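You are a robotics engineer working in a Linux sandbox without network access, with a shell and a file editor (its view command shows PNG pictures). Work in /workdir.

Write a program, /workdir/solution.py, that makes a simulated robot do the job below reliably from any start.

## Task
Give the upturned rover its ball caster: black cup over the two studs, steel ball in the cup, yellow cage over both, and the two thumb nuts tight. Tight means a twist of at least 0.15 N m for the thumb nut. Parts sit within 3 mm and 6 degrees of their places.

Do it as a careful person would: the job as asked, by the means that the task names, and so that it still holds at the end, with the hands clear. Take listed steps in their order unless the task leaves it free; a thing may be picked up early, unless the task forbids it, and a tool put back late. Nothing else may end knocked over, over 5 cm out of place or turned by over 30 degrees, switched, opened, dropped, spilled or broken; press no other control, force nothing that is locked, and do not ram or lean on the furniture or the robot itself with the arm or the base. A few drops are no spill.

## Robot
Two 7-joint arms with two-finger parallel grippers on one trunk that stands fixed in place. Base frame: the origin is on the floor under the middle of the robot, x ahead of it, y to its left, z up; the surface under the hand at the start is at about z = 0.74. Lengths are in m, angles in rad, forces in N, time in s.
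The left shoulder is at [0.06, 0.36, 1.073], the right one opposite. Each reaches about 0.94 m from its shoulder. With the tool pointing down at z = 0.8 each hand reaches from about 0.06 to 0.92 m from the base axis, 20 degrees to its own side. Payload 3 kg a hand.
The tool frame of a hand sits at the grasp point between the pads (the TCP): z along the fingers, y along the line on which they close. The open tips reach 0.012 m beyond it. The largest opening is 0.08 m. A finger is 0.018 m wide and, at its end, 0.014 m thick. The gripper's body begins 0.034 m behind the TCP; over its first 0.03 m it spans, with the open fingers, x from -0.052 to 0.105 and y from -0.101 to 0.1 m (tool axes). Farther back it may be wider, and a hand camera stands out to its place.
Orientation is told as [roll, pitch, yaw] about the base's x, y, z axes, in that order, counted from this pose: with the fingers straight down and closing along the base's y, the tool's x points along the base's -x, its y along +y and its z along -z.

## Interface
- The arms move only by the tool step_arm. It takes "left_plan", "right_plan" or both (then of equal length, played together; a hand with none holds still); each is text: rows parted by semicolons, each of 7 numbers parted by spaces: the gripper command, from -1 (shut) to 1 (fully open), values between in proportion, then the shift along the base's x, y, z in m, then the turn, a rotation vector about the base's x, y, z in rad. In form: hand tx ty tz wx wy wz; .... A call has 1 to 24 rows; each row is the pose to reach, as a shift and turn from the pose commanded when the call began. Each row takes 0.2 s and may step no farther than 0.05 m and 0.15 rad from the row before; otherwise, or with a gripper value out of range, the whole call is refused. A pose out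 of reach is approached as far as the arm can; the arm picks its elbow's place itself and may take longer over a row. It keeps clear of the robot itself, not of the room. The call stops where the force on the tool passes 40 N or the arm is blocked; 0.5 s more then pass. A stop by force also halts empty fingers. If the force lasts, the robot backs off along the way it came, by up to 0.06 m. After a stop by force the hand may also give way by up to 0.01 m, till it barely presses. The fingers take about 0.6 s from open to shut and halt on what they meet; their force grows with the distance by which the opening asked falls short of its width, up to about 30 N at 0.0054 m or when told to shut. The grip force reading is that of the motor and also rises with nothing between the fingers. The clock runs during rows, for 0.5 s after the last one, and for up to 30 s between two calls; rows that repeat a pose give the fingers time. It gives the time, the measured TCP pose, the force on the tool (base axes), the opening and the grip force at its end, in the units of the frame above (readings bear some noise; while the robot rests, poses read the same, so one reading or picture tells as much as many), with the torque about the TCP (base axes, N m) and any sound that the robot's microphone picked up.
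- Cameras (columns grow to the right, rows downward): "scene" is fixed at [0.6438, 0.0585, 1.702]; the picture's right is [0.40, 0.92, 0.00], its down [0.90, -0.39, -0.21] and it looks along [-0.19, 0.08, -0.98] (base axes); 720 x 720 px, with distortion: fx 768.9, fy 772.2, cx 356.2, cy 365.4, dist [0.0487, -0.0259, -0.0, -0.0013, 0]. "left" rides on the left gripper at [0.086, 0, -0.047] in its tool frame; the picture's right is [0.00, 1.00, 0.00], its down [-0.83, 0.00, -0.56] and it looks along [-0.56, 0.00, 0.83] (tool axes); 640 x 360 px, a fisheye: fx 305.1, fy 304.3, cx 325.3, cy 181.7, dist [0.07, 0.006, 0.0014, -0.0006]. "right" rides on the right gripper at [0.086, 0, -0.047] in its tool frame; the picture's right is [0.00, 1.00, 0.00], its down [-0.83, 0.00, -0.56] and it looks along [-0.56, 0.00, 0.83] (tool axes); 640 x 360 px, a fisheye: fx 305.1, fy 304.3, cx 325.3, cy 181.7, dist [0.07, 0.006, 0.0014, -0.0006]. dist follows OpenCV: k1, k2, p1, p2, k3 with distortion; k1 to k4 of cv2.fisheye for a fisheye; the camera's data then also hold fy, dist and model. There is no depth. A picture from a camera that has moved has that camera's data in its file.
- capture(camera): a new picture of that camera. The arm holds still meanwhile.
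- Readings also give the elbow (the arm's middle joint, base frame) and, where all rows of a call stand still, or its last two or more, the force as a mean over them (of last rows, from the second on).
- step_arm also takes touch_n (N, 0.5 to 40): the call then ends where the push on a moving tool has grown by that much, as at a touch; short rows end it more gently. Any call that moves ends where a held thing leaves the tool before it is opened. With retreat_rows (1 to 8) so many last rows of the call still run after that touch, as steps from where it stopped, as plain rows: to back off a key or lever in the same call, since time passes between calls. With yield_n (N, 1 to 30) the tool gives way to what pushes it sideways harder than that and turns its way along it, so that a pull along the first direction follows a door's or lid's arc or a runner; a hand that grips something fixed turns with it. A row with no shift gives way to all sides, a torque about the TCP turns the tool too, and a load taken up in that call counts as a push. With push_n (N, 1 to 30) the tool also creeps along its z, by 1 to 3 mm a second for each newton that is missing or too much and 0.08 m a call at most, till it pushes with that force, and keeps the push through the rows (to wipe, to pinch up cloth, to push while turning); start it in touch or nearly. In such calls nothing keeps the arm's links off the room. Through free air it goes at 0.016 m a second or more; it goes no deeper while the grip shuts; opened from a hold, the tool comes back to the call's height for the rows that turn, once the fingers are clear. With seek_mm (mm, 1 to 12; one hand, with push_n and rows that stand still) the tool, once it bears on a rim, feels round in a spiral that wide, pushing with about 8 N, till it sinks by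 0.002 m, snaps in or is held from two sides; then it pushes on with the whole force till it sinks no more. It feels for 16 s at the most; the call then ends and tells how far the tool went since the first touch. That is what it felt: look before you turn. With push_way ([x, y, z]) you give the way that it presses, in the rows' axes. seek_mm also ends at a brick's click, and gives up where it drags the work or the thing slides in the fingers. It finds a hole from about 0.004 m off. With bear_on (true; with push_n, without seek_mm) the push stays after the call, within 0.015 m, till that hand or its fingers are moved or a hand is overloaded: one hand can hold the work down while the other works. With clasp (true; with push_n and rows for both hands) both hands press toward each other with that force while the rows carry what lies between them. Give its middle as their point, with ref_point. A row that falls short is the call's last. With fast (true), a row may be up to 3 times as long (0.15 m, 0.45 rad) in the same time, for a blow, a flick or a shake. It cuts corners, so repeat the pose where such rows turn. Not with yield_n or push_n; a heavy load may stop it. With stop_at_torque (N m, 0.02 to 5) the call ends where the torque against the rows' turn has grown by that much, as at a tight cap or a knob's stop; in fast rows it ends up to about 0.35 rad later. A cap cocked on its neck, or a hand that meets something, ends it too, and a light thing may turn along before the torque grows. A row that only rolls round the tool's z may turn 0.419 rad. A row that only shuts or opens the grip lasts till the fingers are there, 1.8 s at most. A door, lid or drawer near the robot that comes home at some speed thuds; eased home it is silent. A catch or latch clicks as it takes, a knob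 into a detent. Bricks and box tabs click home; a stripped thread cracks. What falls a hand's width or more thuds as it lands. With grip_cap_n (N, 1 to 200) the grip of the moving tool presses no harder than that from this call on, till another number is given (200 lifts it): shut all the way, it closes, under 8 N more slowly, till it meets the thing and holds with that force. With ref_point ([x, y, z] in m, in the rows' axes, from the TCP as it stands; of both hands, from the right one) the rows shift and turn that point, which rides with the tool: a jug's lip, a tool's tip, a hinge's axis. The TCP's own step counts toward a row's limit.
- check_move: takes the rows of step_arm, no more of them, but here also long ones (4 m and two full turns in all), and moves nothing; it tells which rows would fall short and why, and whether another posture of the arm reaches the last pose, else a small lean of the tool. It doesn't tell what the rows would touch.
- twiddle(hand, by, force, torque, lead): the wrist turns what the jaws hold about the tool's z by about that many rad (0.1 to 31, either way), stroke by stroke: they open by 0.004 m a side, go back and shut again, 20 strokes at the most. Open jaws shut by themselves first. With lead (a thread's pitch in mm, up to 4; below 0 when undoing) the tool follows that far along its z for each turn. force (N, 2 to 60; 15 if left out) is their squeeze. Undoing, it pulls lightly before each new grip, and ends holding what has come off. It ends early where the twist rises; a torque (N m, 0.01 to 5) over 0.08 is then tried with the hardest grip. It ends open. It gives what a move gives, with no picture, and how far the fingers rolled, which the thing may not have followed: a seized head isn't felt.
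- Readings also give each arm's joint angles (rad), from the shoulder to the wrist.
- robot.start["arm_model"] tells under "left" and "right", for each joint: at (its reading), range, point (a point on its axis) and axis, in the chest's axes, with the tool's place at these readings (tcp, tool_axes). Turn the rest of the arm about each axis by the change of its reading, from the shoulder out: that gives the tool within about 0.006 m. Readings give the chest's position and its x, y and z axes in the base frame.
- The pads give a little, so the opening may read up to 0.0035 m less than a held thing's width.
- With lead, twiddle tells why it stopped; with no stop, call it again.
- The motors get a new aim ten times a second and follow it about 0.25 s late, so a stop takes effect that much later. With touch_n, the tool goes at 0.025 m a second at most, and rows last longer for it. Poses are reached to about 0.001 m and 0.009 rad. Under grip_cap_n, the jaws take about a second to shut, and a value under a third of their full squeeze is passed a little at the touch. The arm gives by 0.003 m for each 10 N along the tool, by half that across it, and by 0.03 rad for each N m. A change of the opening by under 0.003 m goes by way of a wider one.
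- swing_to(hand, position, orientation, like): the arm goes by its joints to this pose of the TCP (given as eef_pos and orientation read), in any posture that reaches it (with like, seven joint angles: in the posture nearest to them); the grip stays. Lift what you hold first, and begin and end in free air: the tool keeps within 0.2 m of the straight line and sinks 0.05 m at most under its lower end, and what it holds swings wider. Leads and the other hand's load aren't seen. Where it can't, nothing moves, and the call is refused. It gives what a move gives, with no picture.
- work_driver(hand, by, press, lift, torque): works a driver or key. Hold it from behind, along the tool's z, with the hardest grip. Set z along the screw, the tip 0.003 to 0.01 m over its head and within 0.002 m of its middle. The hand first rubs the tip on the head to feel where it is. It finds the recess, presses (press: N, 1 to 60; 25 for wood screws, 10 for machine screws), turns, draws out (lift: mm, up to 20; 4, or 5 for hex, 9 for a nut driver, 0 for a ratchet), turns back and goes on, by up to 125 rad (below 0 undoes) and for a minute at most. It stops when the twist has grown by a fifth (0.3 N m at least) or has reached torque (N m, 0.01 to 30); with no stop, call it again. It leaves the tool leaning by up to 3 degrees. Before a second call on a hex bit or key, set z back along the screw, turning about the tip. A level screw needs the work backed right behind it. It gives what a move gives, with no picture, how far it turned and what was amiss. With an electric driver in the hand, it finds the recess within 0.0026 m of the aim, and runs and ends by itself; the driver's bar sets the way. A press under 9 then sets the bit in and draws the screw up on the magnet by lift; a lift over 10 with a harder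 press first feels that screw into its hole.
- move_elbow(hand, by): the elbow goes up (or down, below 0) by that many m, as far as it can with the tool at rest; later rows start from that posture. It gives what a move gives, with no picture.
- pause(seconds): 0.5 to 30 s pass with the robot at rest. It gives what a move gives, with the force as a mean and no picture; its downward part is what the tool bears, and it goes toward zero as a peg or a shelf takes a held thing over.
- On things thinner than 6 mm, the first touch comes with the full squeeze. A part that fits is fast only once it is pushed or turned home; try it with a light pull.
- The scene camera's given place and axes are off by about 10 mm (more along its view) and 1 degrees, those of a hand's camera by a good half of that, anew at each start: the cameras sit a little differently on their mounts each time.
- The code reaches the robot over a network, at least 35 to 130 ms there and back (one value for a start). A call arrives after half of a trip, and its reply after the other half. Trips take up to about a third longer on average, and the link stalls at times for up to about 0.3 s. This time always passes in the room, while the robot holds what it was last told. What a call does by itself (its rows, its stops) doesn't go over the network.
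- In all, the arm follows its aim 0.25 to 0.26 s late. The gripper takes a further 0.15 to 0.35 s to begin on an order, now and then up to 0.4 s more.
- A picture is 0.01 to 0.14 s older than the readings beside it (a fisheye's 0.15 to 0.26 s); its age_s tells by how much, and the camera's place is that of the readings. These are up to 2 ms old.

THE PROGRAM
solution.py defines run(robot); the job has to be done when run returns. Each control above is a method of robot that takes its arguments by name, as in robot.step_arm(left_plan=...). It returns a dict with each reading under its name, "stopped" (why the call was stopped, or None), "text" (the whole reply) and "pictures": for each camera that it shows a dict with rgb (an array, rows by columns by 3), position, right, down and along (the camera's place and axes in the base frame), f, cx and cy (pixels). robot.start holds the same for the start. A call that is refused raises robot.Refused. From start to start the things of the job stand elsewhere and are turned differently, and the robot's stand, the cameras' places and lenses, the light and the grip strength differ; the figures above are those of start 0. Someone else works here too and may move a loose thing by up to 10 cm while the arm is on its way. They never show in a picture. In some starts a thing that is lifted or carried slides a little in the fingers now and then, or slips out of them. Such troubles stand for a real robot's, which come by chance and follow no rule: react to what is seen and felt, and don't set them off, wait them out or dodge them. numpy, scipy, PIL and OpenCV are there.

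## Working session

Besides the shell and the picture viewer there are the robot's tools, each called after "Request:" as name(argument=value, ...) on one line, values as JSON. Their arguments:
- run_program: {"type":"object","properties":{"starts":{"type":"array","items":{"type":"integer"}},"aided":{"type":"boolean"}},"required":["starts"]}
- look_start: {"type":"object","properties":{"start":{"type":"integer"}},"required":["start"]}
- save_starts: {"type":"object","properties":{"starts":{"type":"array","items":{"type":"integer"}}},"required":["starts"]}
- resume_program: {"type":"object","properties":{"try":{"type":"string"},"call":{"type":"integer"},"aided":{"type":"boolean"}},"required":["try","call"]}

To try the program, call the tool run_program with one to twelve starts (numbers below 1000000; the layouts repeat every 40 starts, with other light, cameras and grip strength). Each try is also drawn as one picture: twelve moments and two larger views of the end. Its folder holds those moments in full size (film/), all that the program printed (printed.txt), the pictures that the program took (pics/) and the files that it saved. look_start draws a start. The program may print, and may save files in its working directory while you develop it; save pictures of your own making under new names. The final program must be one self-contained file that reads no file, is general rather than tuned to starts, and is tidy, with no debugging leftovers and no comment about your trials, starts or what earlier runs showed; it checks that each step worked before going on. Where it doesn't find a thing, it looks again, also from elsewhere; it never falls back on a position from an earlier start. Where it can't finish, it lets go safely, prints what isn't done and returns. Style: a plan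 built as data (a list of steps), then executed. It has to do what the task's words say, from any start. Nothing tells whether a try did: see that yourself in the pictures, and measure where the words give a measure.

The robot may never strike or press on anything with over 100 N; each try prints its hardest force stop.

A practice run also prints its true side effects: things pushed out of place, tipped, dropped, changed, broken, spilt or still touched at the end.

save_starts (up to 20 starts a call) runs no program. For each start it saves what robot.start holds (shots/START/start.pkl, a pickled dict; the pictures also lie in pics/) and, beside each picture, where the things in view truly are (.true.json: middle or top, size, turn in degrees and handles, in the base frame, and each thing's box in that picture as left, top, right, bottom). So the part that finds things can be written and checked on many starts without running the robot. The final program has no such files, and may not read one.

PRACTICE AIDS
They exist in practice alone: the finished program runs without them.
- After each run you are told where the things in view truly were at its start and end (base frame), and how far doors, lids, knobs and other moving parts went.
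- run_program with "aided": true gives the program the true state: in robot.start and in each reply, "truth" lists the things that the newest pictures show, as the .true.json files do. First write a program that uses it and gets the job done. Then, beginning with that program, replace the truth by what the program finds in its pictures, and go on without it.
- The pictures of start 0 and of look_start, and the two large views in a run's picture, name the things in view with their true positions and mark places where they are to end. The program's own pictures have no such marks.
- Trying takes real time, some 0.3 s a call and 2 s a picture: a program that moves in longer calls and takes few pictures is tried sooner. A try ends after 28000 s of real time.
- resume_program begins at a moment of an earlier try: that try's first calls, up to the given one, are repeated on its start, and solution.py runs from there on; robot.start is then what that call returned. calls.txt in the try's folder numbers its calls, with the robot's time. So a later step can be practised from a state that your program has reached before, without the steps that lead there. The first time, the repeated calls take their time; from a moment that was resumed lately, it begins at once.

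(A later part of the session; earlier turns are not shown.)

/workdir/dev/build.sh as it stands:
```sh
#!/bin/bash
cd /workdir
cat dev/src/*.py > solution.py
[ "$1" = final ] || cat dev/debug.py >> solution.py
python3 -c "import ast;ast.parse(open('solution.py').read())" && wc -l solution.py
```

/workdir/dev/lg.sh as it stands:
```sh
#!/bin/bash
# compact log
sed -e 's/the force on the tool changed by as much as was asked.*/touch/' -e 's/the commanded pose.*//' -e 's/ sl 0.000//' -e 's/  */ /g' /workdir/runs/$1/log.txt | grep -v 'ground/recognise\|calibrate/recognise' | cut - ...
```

Request:
run_program(starts=[1086,1087,1088,1089,1090,1091,1094,1107,1108,1111,1112,1119])

```text
start 1086: the program ran to its end; ended at 801 s after 430 calls; force stops 0; side effects: none; picture: runs/054_start1086/film.png
truly, at the start (base frame, m): upturned rover middle [0.807, -0.08, 0.787], turned 8.0 degrees; caster cup middle [0.836, 0.307, 0.757], turned -91.0 degrees; steel ball middle [0.744, 0.073, 0.753], turned 114.0 degrees; caster cage middle [0.746, 0.309, 0.763], turned -91.0 degrees; thumb nut middle [0.915, 0.296, 0.746], turned -133.0 degrees; thumb nut middle [0.734, 0.206, 0.751], turned 18.0 degrees; caster parts board middle [0.787, 0.268, 0.745], turned -91.0 degrees
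truly, at the end (base frame, m): upturned rover middle [0.798, -0.089, 0.787], turned 5.0 degrees; caster cup middle [0.804, -0.145, 0.802], turned -174.0 degrees; steel ball middle [0.804, -0.145, 0.822], turned 149.0 degrees; caster cage middle [0.804, -0.145, 0.814], turned 6.0 degrees; thumb nut middle [0.855, -0.14, 0.808], turned -18.0 degrees; thumb nut middle [0.752, -0.15, 0.808], turned -46.0 degrees
truly, parts that move: main mouse second button slides from 0 (shut) to 1 (open) mm: -0 at the start, -0 to -0 on the way, -0 at the end; main mouse wheel turns from 0 (shut) to 360 (open) degrees: -0 at the start, -0 to -0 on the way, -0 at the end; main mouse main button slides from 0 (shut) to 1 (open) mm: -0 at the start, -0 to -0 on the way, -0 at the end; tower power button slides from 0 (shut) to 2 (open) mm: -0 at the start, -0 to -0 on the way, -0 at the end; generator crank turns from 0 (shut) to 360 (open) degrees: -0 at the start, -0 to -0 on the way, -0 at the end; top drawer slides from 0 (shut) to 380 (open) mm: 0 at the start, 0 to 0 on the way, 0 at the end
  the first nut holds against 0.43 N m, 0.1 mm above the cage
  the second nut holds against 0.29 N m, 0.2 mm above the cage
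The caster is fitted and both nuts are tight.

start 1087: the program ran to its end; ended at 548 s after 320 calls; force stops 0; side effects: none; picture: runs/054_start1087/film.png
truly, at the start (base frame, m): upturned rover middle [0.73, -0.039, 0.787], turned -92.0 degrees; caster cup middle [0.694, 0.36, 0.757], turned 113.0 degrees; steel ball middle [0.689, 0.227, 0.758], turned 87.0 degrees; caster cage middle [0.617, 0.314, 0.763], turned -84.0 degrees; thumb nut middle [0.656, 0.092, 0.746], turned 98.0 degrees; thumb nut middle [0.591, 0.07, 0.746], turned 169.0 degrees; caster parts board middle [0.682, 0.301, 0.745], turned -83.0 degrees; nine-hole beam middle [0.86, -0.26, 0.745], turned -28.0 degrees; model wheel middle [0.894, -0.1, 0.755], turned -58.0 degrees
truly, at the end (base frame, m): upturned rover middle [0.73, -0.038, 0.787], turned -93.0 degrees; caster cup middle [0.675, -0.035, 0.802], turned 87.0 degrees; steel ball middle [0.675, -0.035, 0.822], turned 144.0 degrees; caster cage middle [0.675, -0.035, 0.814], turned -93.0 degrees; thumb nut middle [0.677, 0.017, 0.808], turned 72.0 degrees; thumb nut middle [0.672, -0.087, 0.808], turned 84.0 degrees
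truly, parts that move: eject button slides from 0 (shut) to 2 (open) mm: -0 at the start, -0 to -0 on the way, -0 at the end; main mouse second button slides from 0 (shut) to 1 (open) mm: -0 at the start, -0 to -0 on the way, -0 at the end; main mouse wheel turns from 0 (shut) to 360 (open) degrees: -0 at the start, -0 to -0 on the way, -0 at the end; main mouse main button slides from 0 (shut) to 1 (open) mm: -0 at the start, -0 to -0 on the way, -0 at the end; tower power button slides from 0 (shut) to 2 (open) mm: -0 at the start, -0 to -0 on the way, -0 at the end
  the first nut holds against 0.30 N m, 0.0 mm above the cage
  the second nut holds against 0.34 N m, -0.1 mm above the cage
The caster is fitted and both nuts are tight.

start 1088: the program ran to its end; ended at 649 s after 378 calls; force stops 0; side effects: none; picture: runs/054_start1088/film.png
truly, at the start (base frame, m): upturned rover middle [0.662, -0.184, 0.787], turned 109.0 degrees; caster cup middle [0.668, 0.194, 0.757], turned -101.0 degrees; steel ball middle [0.758, 0.139, 0.753], turned 58.0 degrees; caster cage middle [0.598, 0.2, 0.763], turned -90.0 degrees; thumb nut middle [0.528, 0.224, 0.746], turned 151.0 degrees; thumb nut middle [0.757, -0.02, 0.746], turned -92.0 degrees; caster parts board middle [0.64, 0.16, 0.745], turned -90.0 degrees; model wheel middle [0.844, -0.2, 0.755], turned -58.0 degrees; nine-hole beam middle [0.81, -0.36, 0.745], turned -28.0 degrees; memory stick middle [0.784, 0.334, 0.744], turned -70.0 degrees; wheels tray middle [0.87, -0.2, 0.76], turned -90.0 degrees; fifteen-hole beam middle [0.828, 0.234, 0.749], turned -88.0 degrees
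truly, at the end (base frame, m): upturned rover middle [0.661, -0.189, 0.787], turned 107.0 degrees; caster cup middle [0.715, -0.172, 0.802], turned -73.0 degrees; steel ball middle [0.715, -0.172, 0.822], turned 48.0 degrees; caster cage middle [0.715, -0.172, 0.814], turned 107.0 degrees; thumb nut middle [0.7, -0.123, 0.808], turned -108.0 degrees; thumb nut middle [0.73, -0.223, 0.808], turned -19.0 degrees; main mouse middle [0.666, 0.524, 0.761], turned -48.0 degrees; hard mouse pad middle [0.637, 0.543, 0.741], turned -87.0 degrees
truly, parts that move: main mouse main button slides from 0 (shut) to 1 (open) mm: -0 at the start, -0 to -0 on the way, -0 at the end; main mouse second button slides from 0 (shut) to 1 (open) mm: -0 at the start, -0 to -0 on the way, -0 at the end; main mouse wheel turns from 0 (shut) to 360 (open) degrees: -0 at the start, -0 to -0 on the way, -0 at the end
  the first nut holds against 0.21 N m, -0.0 mm above the cage
  the second nut holds against 0.26 N m, -0.2 mm above the cage
The caster is fitted and both nuts are tight.

start 1089: the program ran to its end; ended at 771 s after 432 calls; force stops 0; side effects: none; picture: runs/054_start1089/film.png
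truly, at the start (base frame, m): upturned rover middle [0.745, -0.165, 0.787], turned 45.0 degrees; caster cup middle [0.774, 0.16, 0.757], turned 99.0 degrees; steel ball middle [0.695, 0.004, 0.753], turned -171.0 degrees; caster cage middle [0.698, 0.2, 0.763], turned -90.0 degrees; thumb nut middle [0.874, 0.146, 0.746], turned -75.0 degrees; thumb nut middle [0.614, 0.097, 0.746], turned 71.0 degrees; eject button middle [0.891, 0.471, 1.014], slid to -0.0 (shut 0.0, open 0.002); caster parts board middle [0.74, 0.16, 0.745], turned -90.0 degrees; main mouse middle [0.766, 0.524, 0.761], turned -48.0 degrees; memory stick middle [0.884, 0.334, 0.744], turned -70.0 degrees; tower power button middle [0.891, 0.53, 0.854], slid to -0.0 (shut 0.0, open 0.002); disc tray middle [0.958, 0.532, 1.036], slid to 0.0 (shut 0.0, open 0.14); main mouse second button middle [0.796, 0.531, 0.767], slid to -0.0 (shut 0.0, open 0.001); main mouse wheel middle [0.787, 0.543, 0.767], turned to -0.0 degrees (shut 0.0, open 360.0); main mouse main button middle [0.776, 0.553, 0.767], slid to -0.0 (shut 0.0, open 0.001); hard mouse pad middle [0.737, 0.543, 0.741], turned -87.0 degrees
truly, at the end (base frame, m): upturned rover middle [0.741, -0.169, 0.787], turned 42.0 degrees; caster cup middle [0.78, -0.211, 0.802], turned 43.0 degrees; steel ball middle [0.78, -0.21, 0.822], turned -130.0 degrees; caster cage middle [0.78, -0.211, 0.814], turned -137.0 degrees; thumb nut middle [0.818, -0.176, 0.808], turned 98.0 degrees; thumb nut middle [0.741, -0.246, 0.808], turned 98.0 degrees
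truly, parts that move: eject button slides from 0 (shut) to 2 (open) mm: -0 at the start, -0 to -0 on the way, -0 at the end; tower power button slides from 0 (shut) to 2 (open) mm: -0 at the start, -0 to -0 on the way, -0 at the end; disc tray slides from 0 (shut) to 140 (open) mm: 0 at the start, 0 to 0 on the way, 0 at the end; main mouse second button slides from 0 (shut) to 1 (open) mm: -0 at the start, -0 to -0 on the way, -0 at the end; main mouse wheel turns from 0 (shut) to 360 (open) degrees: -0 at the start, -0 to -0 on the way, -0 at the end; main mouse main button slides from 0 (shut) to 1 (open) mm: -0 at the start, -0 to -0 on the way, -0 at the end; generator crank turns from 0 (shut) to 360 (open) degrees: -0 at the start, -0 to -0 on the way, -0 at the end; generator pinion turns from 0 (shut) to 360 (open) degrees: 0 at the start, 0 to 0 on the way, 0 at the end
  the first nut holds against 0.30 N m, 0.0 mm above the cage
  the second nut holds against 0.27 N m, 0.0 mm above the cage
The caster is fitted and both nuts are tight.

start 1090: the program ran to its end; ended at 648 s after 382 calls; force stops 0; side effects: none; picture: runs/054_start1090/film.png
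truly, at the start (base frame, m): upturned rover middle [0.69, -0.197, 0.787], turned 92.0 degrees; caster cup middle [0.688, 0.159, 0.757], turned -90.0 degrees; steel ball middle [0.543, -0.055, 0.753], turned 116.0 degrees; caster cage middle [0.598, 0.158, 0.763], turned -90.0 degrees; thumb nut middle [0.547, -0.187, 0.746], turned -111.0 degrees; thumb nut middle [0.65, -0.058, 0.746], turned 118.0 degrees; caster parts board middle [0.64, 0.119, 0.745], turned -90.0 degrees; forty-tooth gear middle [0.83, 0.029, 0.747], turned -126.0 degrees; eject button middle [0.791, 0.421, 1.014], slid to -0.0 (shut 0.0, open 0.002); twenty-four-tooth gear middle [0.83, -0.03, 0.747], turned -50.0 degrees; gears tray middle [0.86, -0.03, 0.76], turned -90.0 degrees; fifteen-hole beam middle [0.828, 0.184, 0.749], turned -88.0 degrees; thirty-six-tooth gear middle [0.83, -0.089, 0.747], turned -78.0 degrees
truly, at the end (base frame, m): upturned rover middle [0.69, -0.199, 0.787], turned 92.0 degrees; caster cup middle [0.745, -0.197, 0.802], turned -88.0 degrees; steel ball middle [0.745, -0.197, 0.822], turned -77.0 degrees; caster cage middle [0.746, -0.197, 0.814], turned -88.0 degrees; thumb nut middle [0.747, -0.249, 0.808], turned -37.0 degrees; thumb nut middle [0.744, -0.145, 0.808], turned -169.0 degrees; hard mouse pad middle [0.637, 0.493, 0.741], turned -87.0 degrees; main mouse middle [0.666, 0.474, 0.761], turned -48.0 degrees; main mouse second button middle [0.696, 0.481, 0.767], slid to -0.0 (shut 0.0, open 0.001)
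truly, parts that move: eject button slides from 0 (shut) to 2 (open) mm: -0 at the start, -0 to -0 on the way, -0 at the end; main mouse main button slides from 0 (shut) to 1 (open) mm: -0 at the start, -0 to -0 on the way, -0 at the end; main mouse wheel turns from 0 (shut) to 360 (open) degrees: -0 at the start, -0 to -0 on the way, -0 at the end; main mouse second button slides from 0 (shut) to 1 (open) mm: -0 at the start, -0 to -0 on the way, -0 at the end; tower power button slides from 0 (shut) to 2 (open) mm: -0 at the start, -0 to -0 on the way, -0 at the end
  the first nut holds against 0.27 N m, 0.0 mm above the cage
  the second nut holds against 0.25 N m, 0.1 mm above the cage
The caster is fitted and both nuts are tight.

start 1091: the program ran to its end; ended at 623 s after 364 calls; force stops 0; side effects: none; picture: runs/054_start1091/film.png
truly, at the start (base frame, m): upturned rover middle [0.65, -0.131, 0.787], turned -52.0 degrees; caster cup middle [0.688, 0.2, 0.757], turned -90.0 degrees; steel ball middle [0.766, 0.265, 0.753], turned -70.0 degrees; caster cage middle [0.622, 0.162, 0.763], turned 85.0 degrees; thumb nut middle [0.522, 0.12, 0.746], turned -148.0 degrees; thumb nut middle [0.775, 0.166, 0.746], turned 7.0 degrees; eject button middle [0.791, 0.471, 1.014], slid to -0.0 (shut 0.0, open 0.002); caster parts board middle [0.64, 0.16, 0.745], turned -90.0 degrees; memory stick middle [0.784, 0.334, 0.744], turned -70.0 degrees; programming lead plug middle [0.782, 0.569, 0.968], turned -90.0 degrees; tower power button middle [0.791, 0.53, 0.854], slid to -0.0 (shut 0.0, open 0.002); main mouse middle [0.666, 0.524, 0.761], turned -48.0 degrees; fifteen-hole beam middle [0.828, 0.234, 0.749], turned -88.0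 degrees; disc tray middle [0.858, 0.532, 1.036], slid to 0.0 (shut 0.0, open 0.14); main mouse second button middle [0.696, 0.531, 0.767], slid to -0.0 (shut 0.0, open 0.001); main mouse wheel middle [0.687, 0.543, 0.767], turned to -0.0 degrees (shut 0.0, open 360.0)
truly, at the end (base frame, m): upturned rover middle [0.647, -0.129, 0.787], turned -54.0 degrees; caster cup middle [0.601, -0.163, 0.802], turned -54.0 degrees; steel ball middle [0.601, -0.163, 0.822], turned -79.0 degrees; caster cage middle [0.601, -0.163, 0.814], turned -54.0 degrees; thumb nut middle [0.571, -0.12, 0.808], turned 141.0 degrees; thumb nut middle [0.632, -0.204, 0.808], turned 7.0 degrees; main mouse middle [0.666, 0.524, 0.761], turned -48.0 degrees; hard mouse pad middle [0.637, 0.543, 0.741], turned -87.0 degrees
truly, parts that move: eject button slides from 0 (shut) to 2 (open) mm: -0 at the start, -0 to -0 on the way, -0 at the end; tower power button slides from 0 (shut) to 2 (open) mm: -0 at the start, -0 to -0 on the way, -0 at the end; disc tray slides from 0 (shut) to 140 (open) mm: 0 at the start, 0 to 0 on the way, 0 at the end; main mouse second button slides from 0 (shut) to 1 (open) mm: -0 at the start, -0 to -0 on the way, -0 at the end; main mouse wheel turns from 0 (shut) to 360 (open) degrees: -0 at the start, -0 to -0 on the way, -0 at the end
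  the first nut holds against 0.29 N m, 0.0 mm above the cage
  the second nut holds against 0.27 N m, -0.1 mm above the cage
The caster is fitted and both nuts are tight.

start 1094: the program ran to its end; ended at 806 s after 478 calls; force stops 0; side effects: none; picture: runs/054_start1094/film.png
truly, at the start (base frame, m): upturned rover middle [0.793, -0.176, 0.787], turned 4.0 degrees; caster cup middle [0.838, 0.25, 0.757], turned -90.0 degrees; steel ball middle [0.736, -0.019, 0.753], turned -38.0 degrees; caster cage middle [0.757, 0.241, 0.763], turned -90.0 degrees; thumb nut middle [0.854, -0.047, 0.746], turned 48.0 degrees; thumb nut middle [0.668, 0.041, 0.746], turned 36.0 degrees; caster parts board middle [0.79, 0.21, 0.745], turned -90.0 degrees
truly, at the end (base frame, m): upturned rover middle [0.786, -0.188, 0.787], turned 2.0 degrees; caster cup middle [0.788, -0.244, 0.802], turned -178.0 degrees; steel ball middle [0.788, -0.244, 0.822], turned 8.0 degrees; caster cage middle [0.788, -0.244, 0.814], turned 2.0 degrees; thumb nut middle [0.736, -0.245, 0.808], turned -90.0 degrees; thumb nut middle [0.84, -0.242, 0.808], turned 17.0 degrees
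truly, parts that move: generator crank turns from 0 (shut) to 360 (open) degrees: -0 at the start, -0 to -0 on the way, -0 at the end; top drawer slides from 0 (shut) to 380 (open) mm: 0 at the start, 0 to 0 on the way, 0 at the end; main mouse second button slides from 0 (shut) to 1 (open) mm: -0 at the start, -0 to -0 on the way, -0 at the end; main mouse wheel turns from 0 (shut) to 360 (open) degrees: -0 at the start, -0 to -0 on the way, -0 at the end; main mouse main button slides from 0 (shut) to 1 (open) mm: -0 at the start, -0 to -0 on the way, -0 at the end; kitchen scale tare button slides from 0 (shut) to 2 (open) mm: -0 at the start, -0 to -0 on the way, -0 at the end; generator pinion turns from 0 (shut) to 360 (open) degrees: 0 at the start, 0 to 0 on the way, 0 at the end
  the first nut holds against 0.27 N m, 0.4 mm above the cage
  the second nut holds against 0.28 N m, 0.0 mm above the cage
The caster is fitted and both nuts are tight.

start 1107: the program ran to its end; ended at 881 s after 486 calls; force stops 0; side effects: none; picture: runs/054_start1107/film.png
truly, at the start (base frame, m): upturned rover middle [0.745, -0.125, 0.787], turned -162.0 degrees; caster cup middle [0.816, 0.236, 0.757], turned -85.0 degrees; steel ball middle [0.791, 0.109, 0.758], turned 105.0 degrees; caster cage middle [0.726, 0.228, 0.763], turned -85.0 degrees; thumb nut middle [0.628, 0.105, 0.746], turned 25.0 degrees; thumb nut middle [0.631, 0.019, 0.746], turned -108.0 degrees; caster parts board middle [0.772, 0.192, 0.745], turned -85.0 degrees
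truly, at the end (base frame, m): upturned rover middle [0.745, -0.123, 0.787], turned -162.0 degrees; caster cup middle [0.729, -0.07, 0.802], turned -162.0 degrees; steel ball middle [0.729, -0.07, 0.822], turned 19.0 degrees; caster cage middle [0.729, -0.07, 0.814], turned 18.0 degrees; thumb nut middle [0.679, -0.086, 0.808], turned 23.0 degrees; thumb nut middle [0.778, -0.054, 0.808], turned -93.0 degrees
truly, parts that move: main mouse second button slides from 0 (shut) to 1 (open) mm: -0 at the start, -0 to -0 on the way, -0 at the end; main mouse wheel turns from 0 (shut) to 360 (open) degrees: -0 at the start, -0 to -0 on the way, -0 at the end
  the cup slipped out
  the cup is not where it was
  the first nut holds against 0.27 N m, 0.2 mm above the cage
  the second nut holds against 0.31 N m, -0.2 mm above the cage
The caster is fitted and both nuts are tight.

start 1108: the program ran to its end; ended at 700 s after 398 calls; force stops 0; side effects: none; picture: runs/054_start1108/film.png
truly, at the start (base frame, m): upturned rover middle [0.775, -0.052, 0.787], turned -98.0 degrees; caster cup middle [0.761, 0.271, 0.757], turned -89.0 degrees; steel ball middle [0.859, 0.204, 0.753], turned -5.0 degrees; caster cage middle [0.671, 0.269, 0.763], turned -89.0 degrees; thumb nut middle [0.752, 0.16, 0.751], turned -168.0 degrees; thumb nut middle [0.644, -0.026, 0.746], turned -12.0 degrees; caster parts board middle [0.714, 0.23, 0.745], turned -89.0 degrees; eject button middle [0.891, 0.521, 1.014], slid to -0.0 (shut 0.0, open 0.002); main mouse middle [0.766, 0.574, 0.761], turned -48.0 degrees; memory stick middle [0.884, 0.384, 0.744], turned -70.0 degrees
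truly, at the end (base frame, m): upturned rover middle [0.777, -0.05, 0.787], turned -99.0 degrees; caster cup middle [0.722, -0.042, 0.802], turned -99.0 degrees; steel ball middle [0.722, -0.042, 0.822], turned 2.0 degrees; caster cage middle [0.722, -0.042, 0.814], turned -99.0 degrees; thumb nut middle [0.731, 0.01, 0.808], turned 124.0 degrees; thumb nut middle [0.714, -0.092, 0.808], turned -3.0 degrees
truly, parts that move: eject button slides from 0 (shut) to 2 (open) mm: -0 at the start, -0 to -0 on the way, -0 at the end; main mouse second button slides from 0 (shut) to 1 (open) mm: -0 at the start, -0 to -0 on the way, -0 at the end; main mouse wheel turns from 0 (shut) to 360 (open) degrees: -0 at the start, -0 to -0 on the way, -0 at the end; main mouse main button slides from 0 (shut) to 1 (open) mm: -0 at the start, -0 to -0 on the way, -0 at the end; tower power button slides from 0 (shut) to 2 (open) mm: -0 at the start, -0 to -0 on the way, -0 at the end
  the nut slipped out
  the first nut holds against 0.24 N m, -0.0 mm above the cage
  the second nut holds against 0.25 N m, 0.2 mm above the cage
The caster is fitted and both nuts are tight.

start 1111: the program ran to its end; ended at 700 s after 421 calls; force stops 0; side effects: none; picture: runs/054_start1111/film.png
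truly, at the start (base frame, m): upturned rover middle [0.761, -0.17, 0.787], turned 3.0 degrees; caster cup middle [0.787, 0.213, 0.757], turned 115.0 degrees; steel ball middle [0.738, 0.011, 0.753], turned -13.0 degrees; caster cage middle [0.706, 0.217, 0.763], turned -90.0 degrees; thumb nut middle [0.681, -0.024, 0.746], turned -92.0 degrees; thumb nut middle [0.602, 0.013, 0.746], turned -40.0 degrees; caster parts board middle [0.748, 0.177, 0.745], turned -90.0 degrees; eject button middle [0.891, 0.471, 1.014], slid to -0.0 (shut 0.0, open 0.002); memory stick middle [0.884, 0.334, 0.744], turned -70.0 degrees; fifteen-hole beam middle [0.928, 0.234, 0.749], turned -88.0 degrees
truly, at the end (base frame, m): upturned rover middle [0.759, -0.17, 0.787], turned 2.0 degrees; caster cup middle [0.76, -0.226, 0.802], turned -177.0 degrees; steel ball middle [0.76, -0.226, 0.822], turned 138.0 degrees; caster cage middle [0.76, -0.226, 0.814], turned 3.0 degrees; thumb nut middle [0.709, -0.228, 0.808], turned -54.0 degrees; thumb nut middle [0.813, -0.224, 0.808], turned -152.0 degrees
truly, parts that move: eject button slides from 0 (shut) to 2 (open) mm: -0 at the start, -0 to -0 on the way, -0 at the end; main mouse second button slides from 0 (shut) to 1 (open) mm: -0 at the start, -0 to -0 on the way, -0 at the end; main mouse wheel turns from 0 (shut) to 360 (open) degrees: -0 at the start, -0 to -0 on the way, -0 at the end; main mouse main button slides from 0 (shut) to 1 (open) mm: -0 at the start, -0 to -0 on the way, -0 at the end; tower power button slides from 0 (shut) to 2 (open) mm: -0 at the start, -0 to -0 on the way, -0 at the end
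  the first nut holds against 0.31 N m, 0.0 mm above the cage
  the second nut holds against 0.28 N m, 0.1 mm above the cage
The caster is fitted and both nuts are tight.

start 1112: the program ran to its end; ended at 770 s after 438 calls; force stops 0; side effects: none; picture: runs/054_start1112/film.png
truly, at the start (base frame, m): upturned rover middle [0.755, -0.169, 0.787], turned -157.0 degrees; caster cup middle [0.774, 0.189, 0.757], turned 85.0 degrees; steel ball middle [0.856, 0.123, 0.753], turned -82.0 degrees; caster cage middle [0.698, 0.2, 0.763], turned -90.0 degrees; thumb nut middle [0.646, -0.005, 0.746], turned 129.0 degrees; thumb nut middle [0.624, 0.186, 0.746], turned 151.0 degrees
truly, at the end (base frame, m): upturned rover middle [0.753, -0.166, 0.787], turned -157.0 degrees; caster cup middle [0.731, -0.114, 0.802], turned 23.0 degrees; steel ball middle [0.731, -0.114, 0.822], turned -150.0 degrees; caster cage middle [0.732, -0.115, 0.814], turned -157.0 degrees; thumb nut middle [0.779, -0.095, 0.808], turned 59.0 degrees; thumb nut middle [0.684, -0.135, 0.808], turned -177.0 degrees
truly, parts that move: main mouse second button slides from 0 (shut) to 1 (open) mm: -0 at the start, -0 to -0 on the way, -0 at the end; main mouse wheel turns from 0 (shut) to 360 (open) degrees: -0 at the start, -0 to -0 on the way, -0 at the end; main mouse main button slides from 0 (shut) to 1 (open) mm: -0 at the start, -0 to -0 on the way, -0 at the end; tower power button slides from 0 (shut) to 2 (open) mm: -0 at the start, -0 to -0 on the way, -0 at the end
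  the cup is not where it was
  the cup stopped 16.8 mm from its seat; lining it up again
  the first nut holds against 0.30 N m, -0.2 mm above the cage
  the nut slipped out
  the second nut holds against 0.32 N m, 0.2 mm above the cage
The caster is fitted and both nuts are tight.

start 1119: the program ran to its end; ended at 1062 s after 609 calls; force stops 0; side effects: none; picture: runs/054_start1119/film.png
truly, at the start (base frame, m): upturned rover middle [0.768, -0.104, 0.787], turned 86.0 degrees; caster cup middle [0.771, 0.328, 0.757], turned -94.0 degrees; steel ball middle [0.859, 0.302, 0.753], turned 42.0 degrees; caster cage middle [0.681, 0.334, 0.763], turned -94.0 degrees; thumb nut middle [0.753, 0.107, 0.746], turned 6.0 degrees; thumb nut middle [0.718, 0.048, 0.746], turned 45.0 degrees; caster parts board middle [0.721, 0.291, 0.745], turned -94.0 degrees
truly, at the end (base frame, m): upturned rover middle [0.757, -0.108, 0.787], turned 84.0 degrees; caster cup middle [0.813, -0.114, 0.802], turned -96.0 degrees; steel ball middle [0.813, -0.114, 0.822], turned 142.0 degrees; caster cage middle [0.813, -0.114, 0.814], turned 84.0 degrees; thumb nut middle [0.807, -0.166, 0.808], turned 26.0 degrees; thumb nut middle [0.818, -0.063, 0.808], turned -8.0 degrees
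truly, parts that move: generator crank turns from 0 (shut) to 360 (open) degrees: -0 at the start, -0 to -0 on the way, -0 at the end; tower power button slides from 0 (shut) to 2 (open) mm: -0 at the start, -0 to -0 on the way, -0 at the end; main mouse second button slides from 0 (shut) to 1 (open) mm: -0 at the start, -0 to -0 on the way, -0 at the end; main mouse wheel turns from 0 (shut) to 360 (open) degrees: -0 at the start, -0 to -0 on the way, -0 at the end; main mouse main button slides from 0 (shut) to 1 (open) mm: -0 at the start, -0 to -0 on the way, -0 at the end
  the cup is not where it was
  the first nut holds against 0.27 N m, 0.0 mm above the cage
  the nut slipped out
  the nut slipped out
  the second nut holds against 0.35 N m, 0.1 mm above the cage
The caster is fitted and both nuts are tight.
```

```bash
cd /workdir; cp -r dev/src dev/src_bak_054; grep -H "from its seat" runs/0[345]*/printed.txt | sed 's/runs.//;s/.printed.txt//;s/; lining.*//' | tr '\n' '|'; echo; dev/lg.sh 054_start1112 170 | grep -B6 -A8 "from its seat"; for r in 051_start1032 054_start1112; do grep -B5 -A1 -m1 "push_n" runs/$r/calls_log.txt | grep step_arm | sed 's/ J=.*//' | cut -c1-210; echo; done
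```

```text
033_start131:  the cup stopped 15.5 mm from its seat|041_start150:  the cup stopped 15.1 mm from its seat|042_start157:  the cup stopped 3.2 mm from its seat|042_start157:  the first nut stopped 4.0 mm from its seat|051_start1032:  the cup stopped 16.0 mm from its seat|054_start1112:  the cup stopped 16.8 mm from its seat|
 grasp #76 cup right cost 3.8 crowd 1.8 yaw -1.10 lean -0.00 direct True
 fit fit_to_grasp/<genexpr> cup ['125r', '135r'] sup 0.87 at [ 0.6816 -0.0434 0.7396] yaw 0.473 moved [-0.3 -0.1 -0. ]
 fit measure_grip/fit_in_hand cup ['146r'] sup 0.79 at [ 0.7336 -0.1185 0.8618] yaw 0.399 sl 0.004 moved [-0.1 0.3 0.3]
 fit trim_rover/rover_in rover ['146r'] sup 0.89 at [ 0.7325 -0.1167 0.79 ] yaw -2.744 moved [ 0.3 0.8 -0. ]
 #96 t=155.1 ["stopped in row 5 (right hand): touch
 #98 t=163.9 ['the right tool went since the first touch: [-0.0016, -0.0043, -0.008]', 'stopped in row 2 (right hand): it sank and bears again, or is held from two sides;
 the cup stopped 16.8 mm from its seat; lining it up again
 fit measure_grip/fit_in_hand cup ['167r'] sup 0.82 at [ 0.732 -0.1172 0.8602] yaw 0.321 sl 0.004 moved [ 0.1 -0.3 -1.2]
 fit trim_rover/rover_in rover ['167r'] sup 0.87 at [ 0.7325 -0.1167 0.79 ] yaw -2.744 moved [ 0.1 -0.1 -0. ]
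 fit measure_grip/fit_in_hand cup ['170r'] sup 0.81 at [ 0.7329 -0.1164 0.8603] yaw 0.395 sl 0.005 moved [ 0.2 -0.1 0.2]
 fit trim_rover/rover_in rover ['170r'] sup 0.85 at [ 0.7326 -0.1167 0.79 ] yaw -2.744 moved [0. 0. 0.]
 #109 t=178.1 ["stopped in row 17 (right hand): touch
 fit trim_rover/rover_in rover ['181r'] sup 0.87 at [ 0.7325 -0.1168 0.79 ] yaw -2.744 moved [-0.1 -0.1 -0. ]
 fit install/shows_in_place cup ['181r'] sup 0.87 at [ 0.7323 -0.1162 0.7895] yaw -2.746 sl 0.005 moved [-0.2 0.6 -0.5]
== #113 t=181.3
#83 t=128.1 step_arm {} right rows=1 p=[0.7317, -0.1179, 0.8386] o=[0.002, 0.0, 0.407] F=[-0.4, -0.7, 0.6] T=[0.0, 0.02, -0.01] w=0.0293
#85 t=129.9 step_arm {} right rows=1 p=[0.7312, -0.1173, 0.8386] o=[-0.004, -0.007, 0.407] F=[0.1, -0.4, -0.6] T=[-0.02, -0.02, -0.01] w=0.0296
#86 t=131.3 step_arm {'touch_n': 4.0} right rows=17 p=[0.7317, -0.1175, 0.8337] o=[-0.004, -0.007, 0.407] F=[0.5, 0.2, 0.3] T=[0.0, -0.03, -0.03] w=0.0296
#87 t=134.3 step_arm {'push_n': 8} right rows=12 p=[0.7319, -0.1171, 0.8337] o=[-0.005, -0.007, 0.407] F=[-1.1, -1.5, 9.2] T=[-0.06, 0.09, 0.03] w=0.0296
#88 t=139.4 step_arm {'push_n': 8, 'seek_mm': 3} right rows=2 p=[0.7298, -0.1215, 0.8247] o=[0.002, -0.113, 0.422] F=[-1.4, -0.3, 0.8] T=[0.02, -0.07, -0.01] w=0.0296

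#92 t=150.5 step_arm {} right rows=1 p=[0.7325, -0.1161, 0.8381] o=[0.002, -0.009, -1.167] F=[-0.4, -0.3, -1.1] T=[0.0, 0.01, 0.0] w=0.0294
#94 t=152.4 step_arm {} right rows=1 p=[0.7327, -0.117, 0.8379] o=[0.0, -0.007, -1.167] F=[-0.7, 0.4, -0.5] T=[0.0, 0.0, 0.02] w=0.0294
#96 t=155.1 step_arm {'touch_n': 4.0} right rows=17 p=[0.7323, -0.1171, 0.8338] o=[0.002, -0.007, -1.167] F=[0.2, -0.6, 0.6] T=[0.01, -0.01, -0.03] w=0.0294
#97 t=158.0 step_arm {'push_n': 8} right rows=12 p=[0.7326, -0.1167, 0.8338] o=[0.002, -0.007, -1.167] F=[-1.3, 0.0, 8.1] T=[-0.06, 0.12, -0.01] w=0.0294
#98 t=163.9 step_arm {'push_n': 8, 'seek_mm': 3} right rows=2 p=[0.7311, -0.1209, 0.8256] o=[0.154, 0.003, -1.166] F=[-0.4, -0.3, 0.7] T=[0.03, -0.08, 0.01] w=0.0294
```

```bash
cd /workdir; dev/build.sh final; md5sum solution.py; cp solution.py dev/final_055.py; awk 'length>100' solution.py | wc -l; grep -n -i -E 'truth|pickle|open\(|_spy|imwrite|debug|trial|start [0-9]' solution.py; diff dev/final_052.py solution.py
```

```text
2119 solution.py
825086a0b5ff00df2aeda9c3d246cd50  solution.py
0
1656a1657,1658
>             if pickers != bench.hands:
>                 clear_relay_spot(bench, part)
1736a1739,1742
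> # A motor's edges are rounded, so it is wider between the fingers than its outline shows.
> MOTOR_WIDTH = 0.044
> 
> 
1752c1758
<     hand.opening = 2 * MOTOR_HALF_Y + FINGER_PLAY
---
>     hand.opening = MOTOR_WIDTH + FINGER_PLAY
1757c1763
<     if not hand.holds(2 * MOTOR_HALF_Y):
---
>     if not hand.holds(MOTOR_WIDTH):
1779a1786,1791
> 
> 
> def clear_relay_spot(bench, part):
>     """Slide the rover off the strip of table that both hands reach, to pass the part on there."""
>     spot = [middle(bench.rover)[0], 0.04 * np.sign(part.position[1]), TABLE_Z]
>     slide_rover_clear(bench, Thing(part.kind, Pose(spot)))
```

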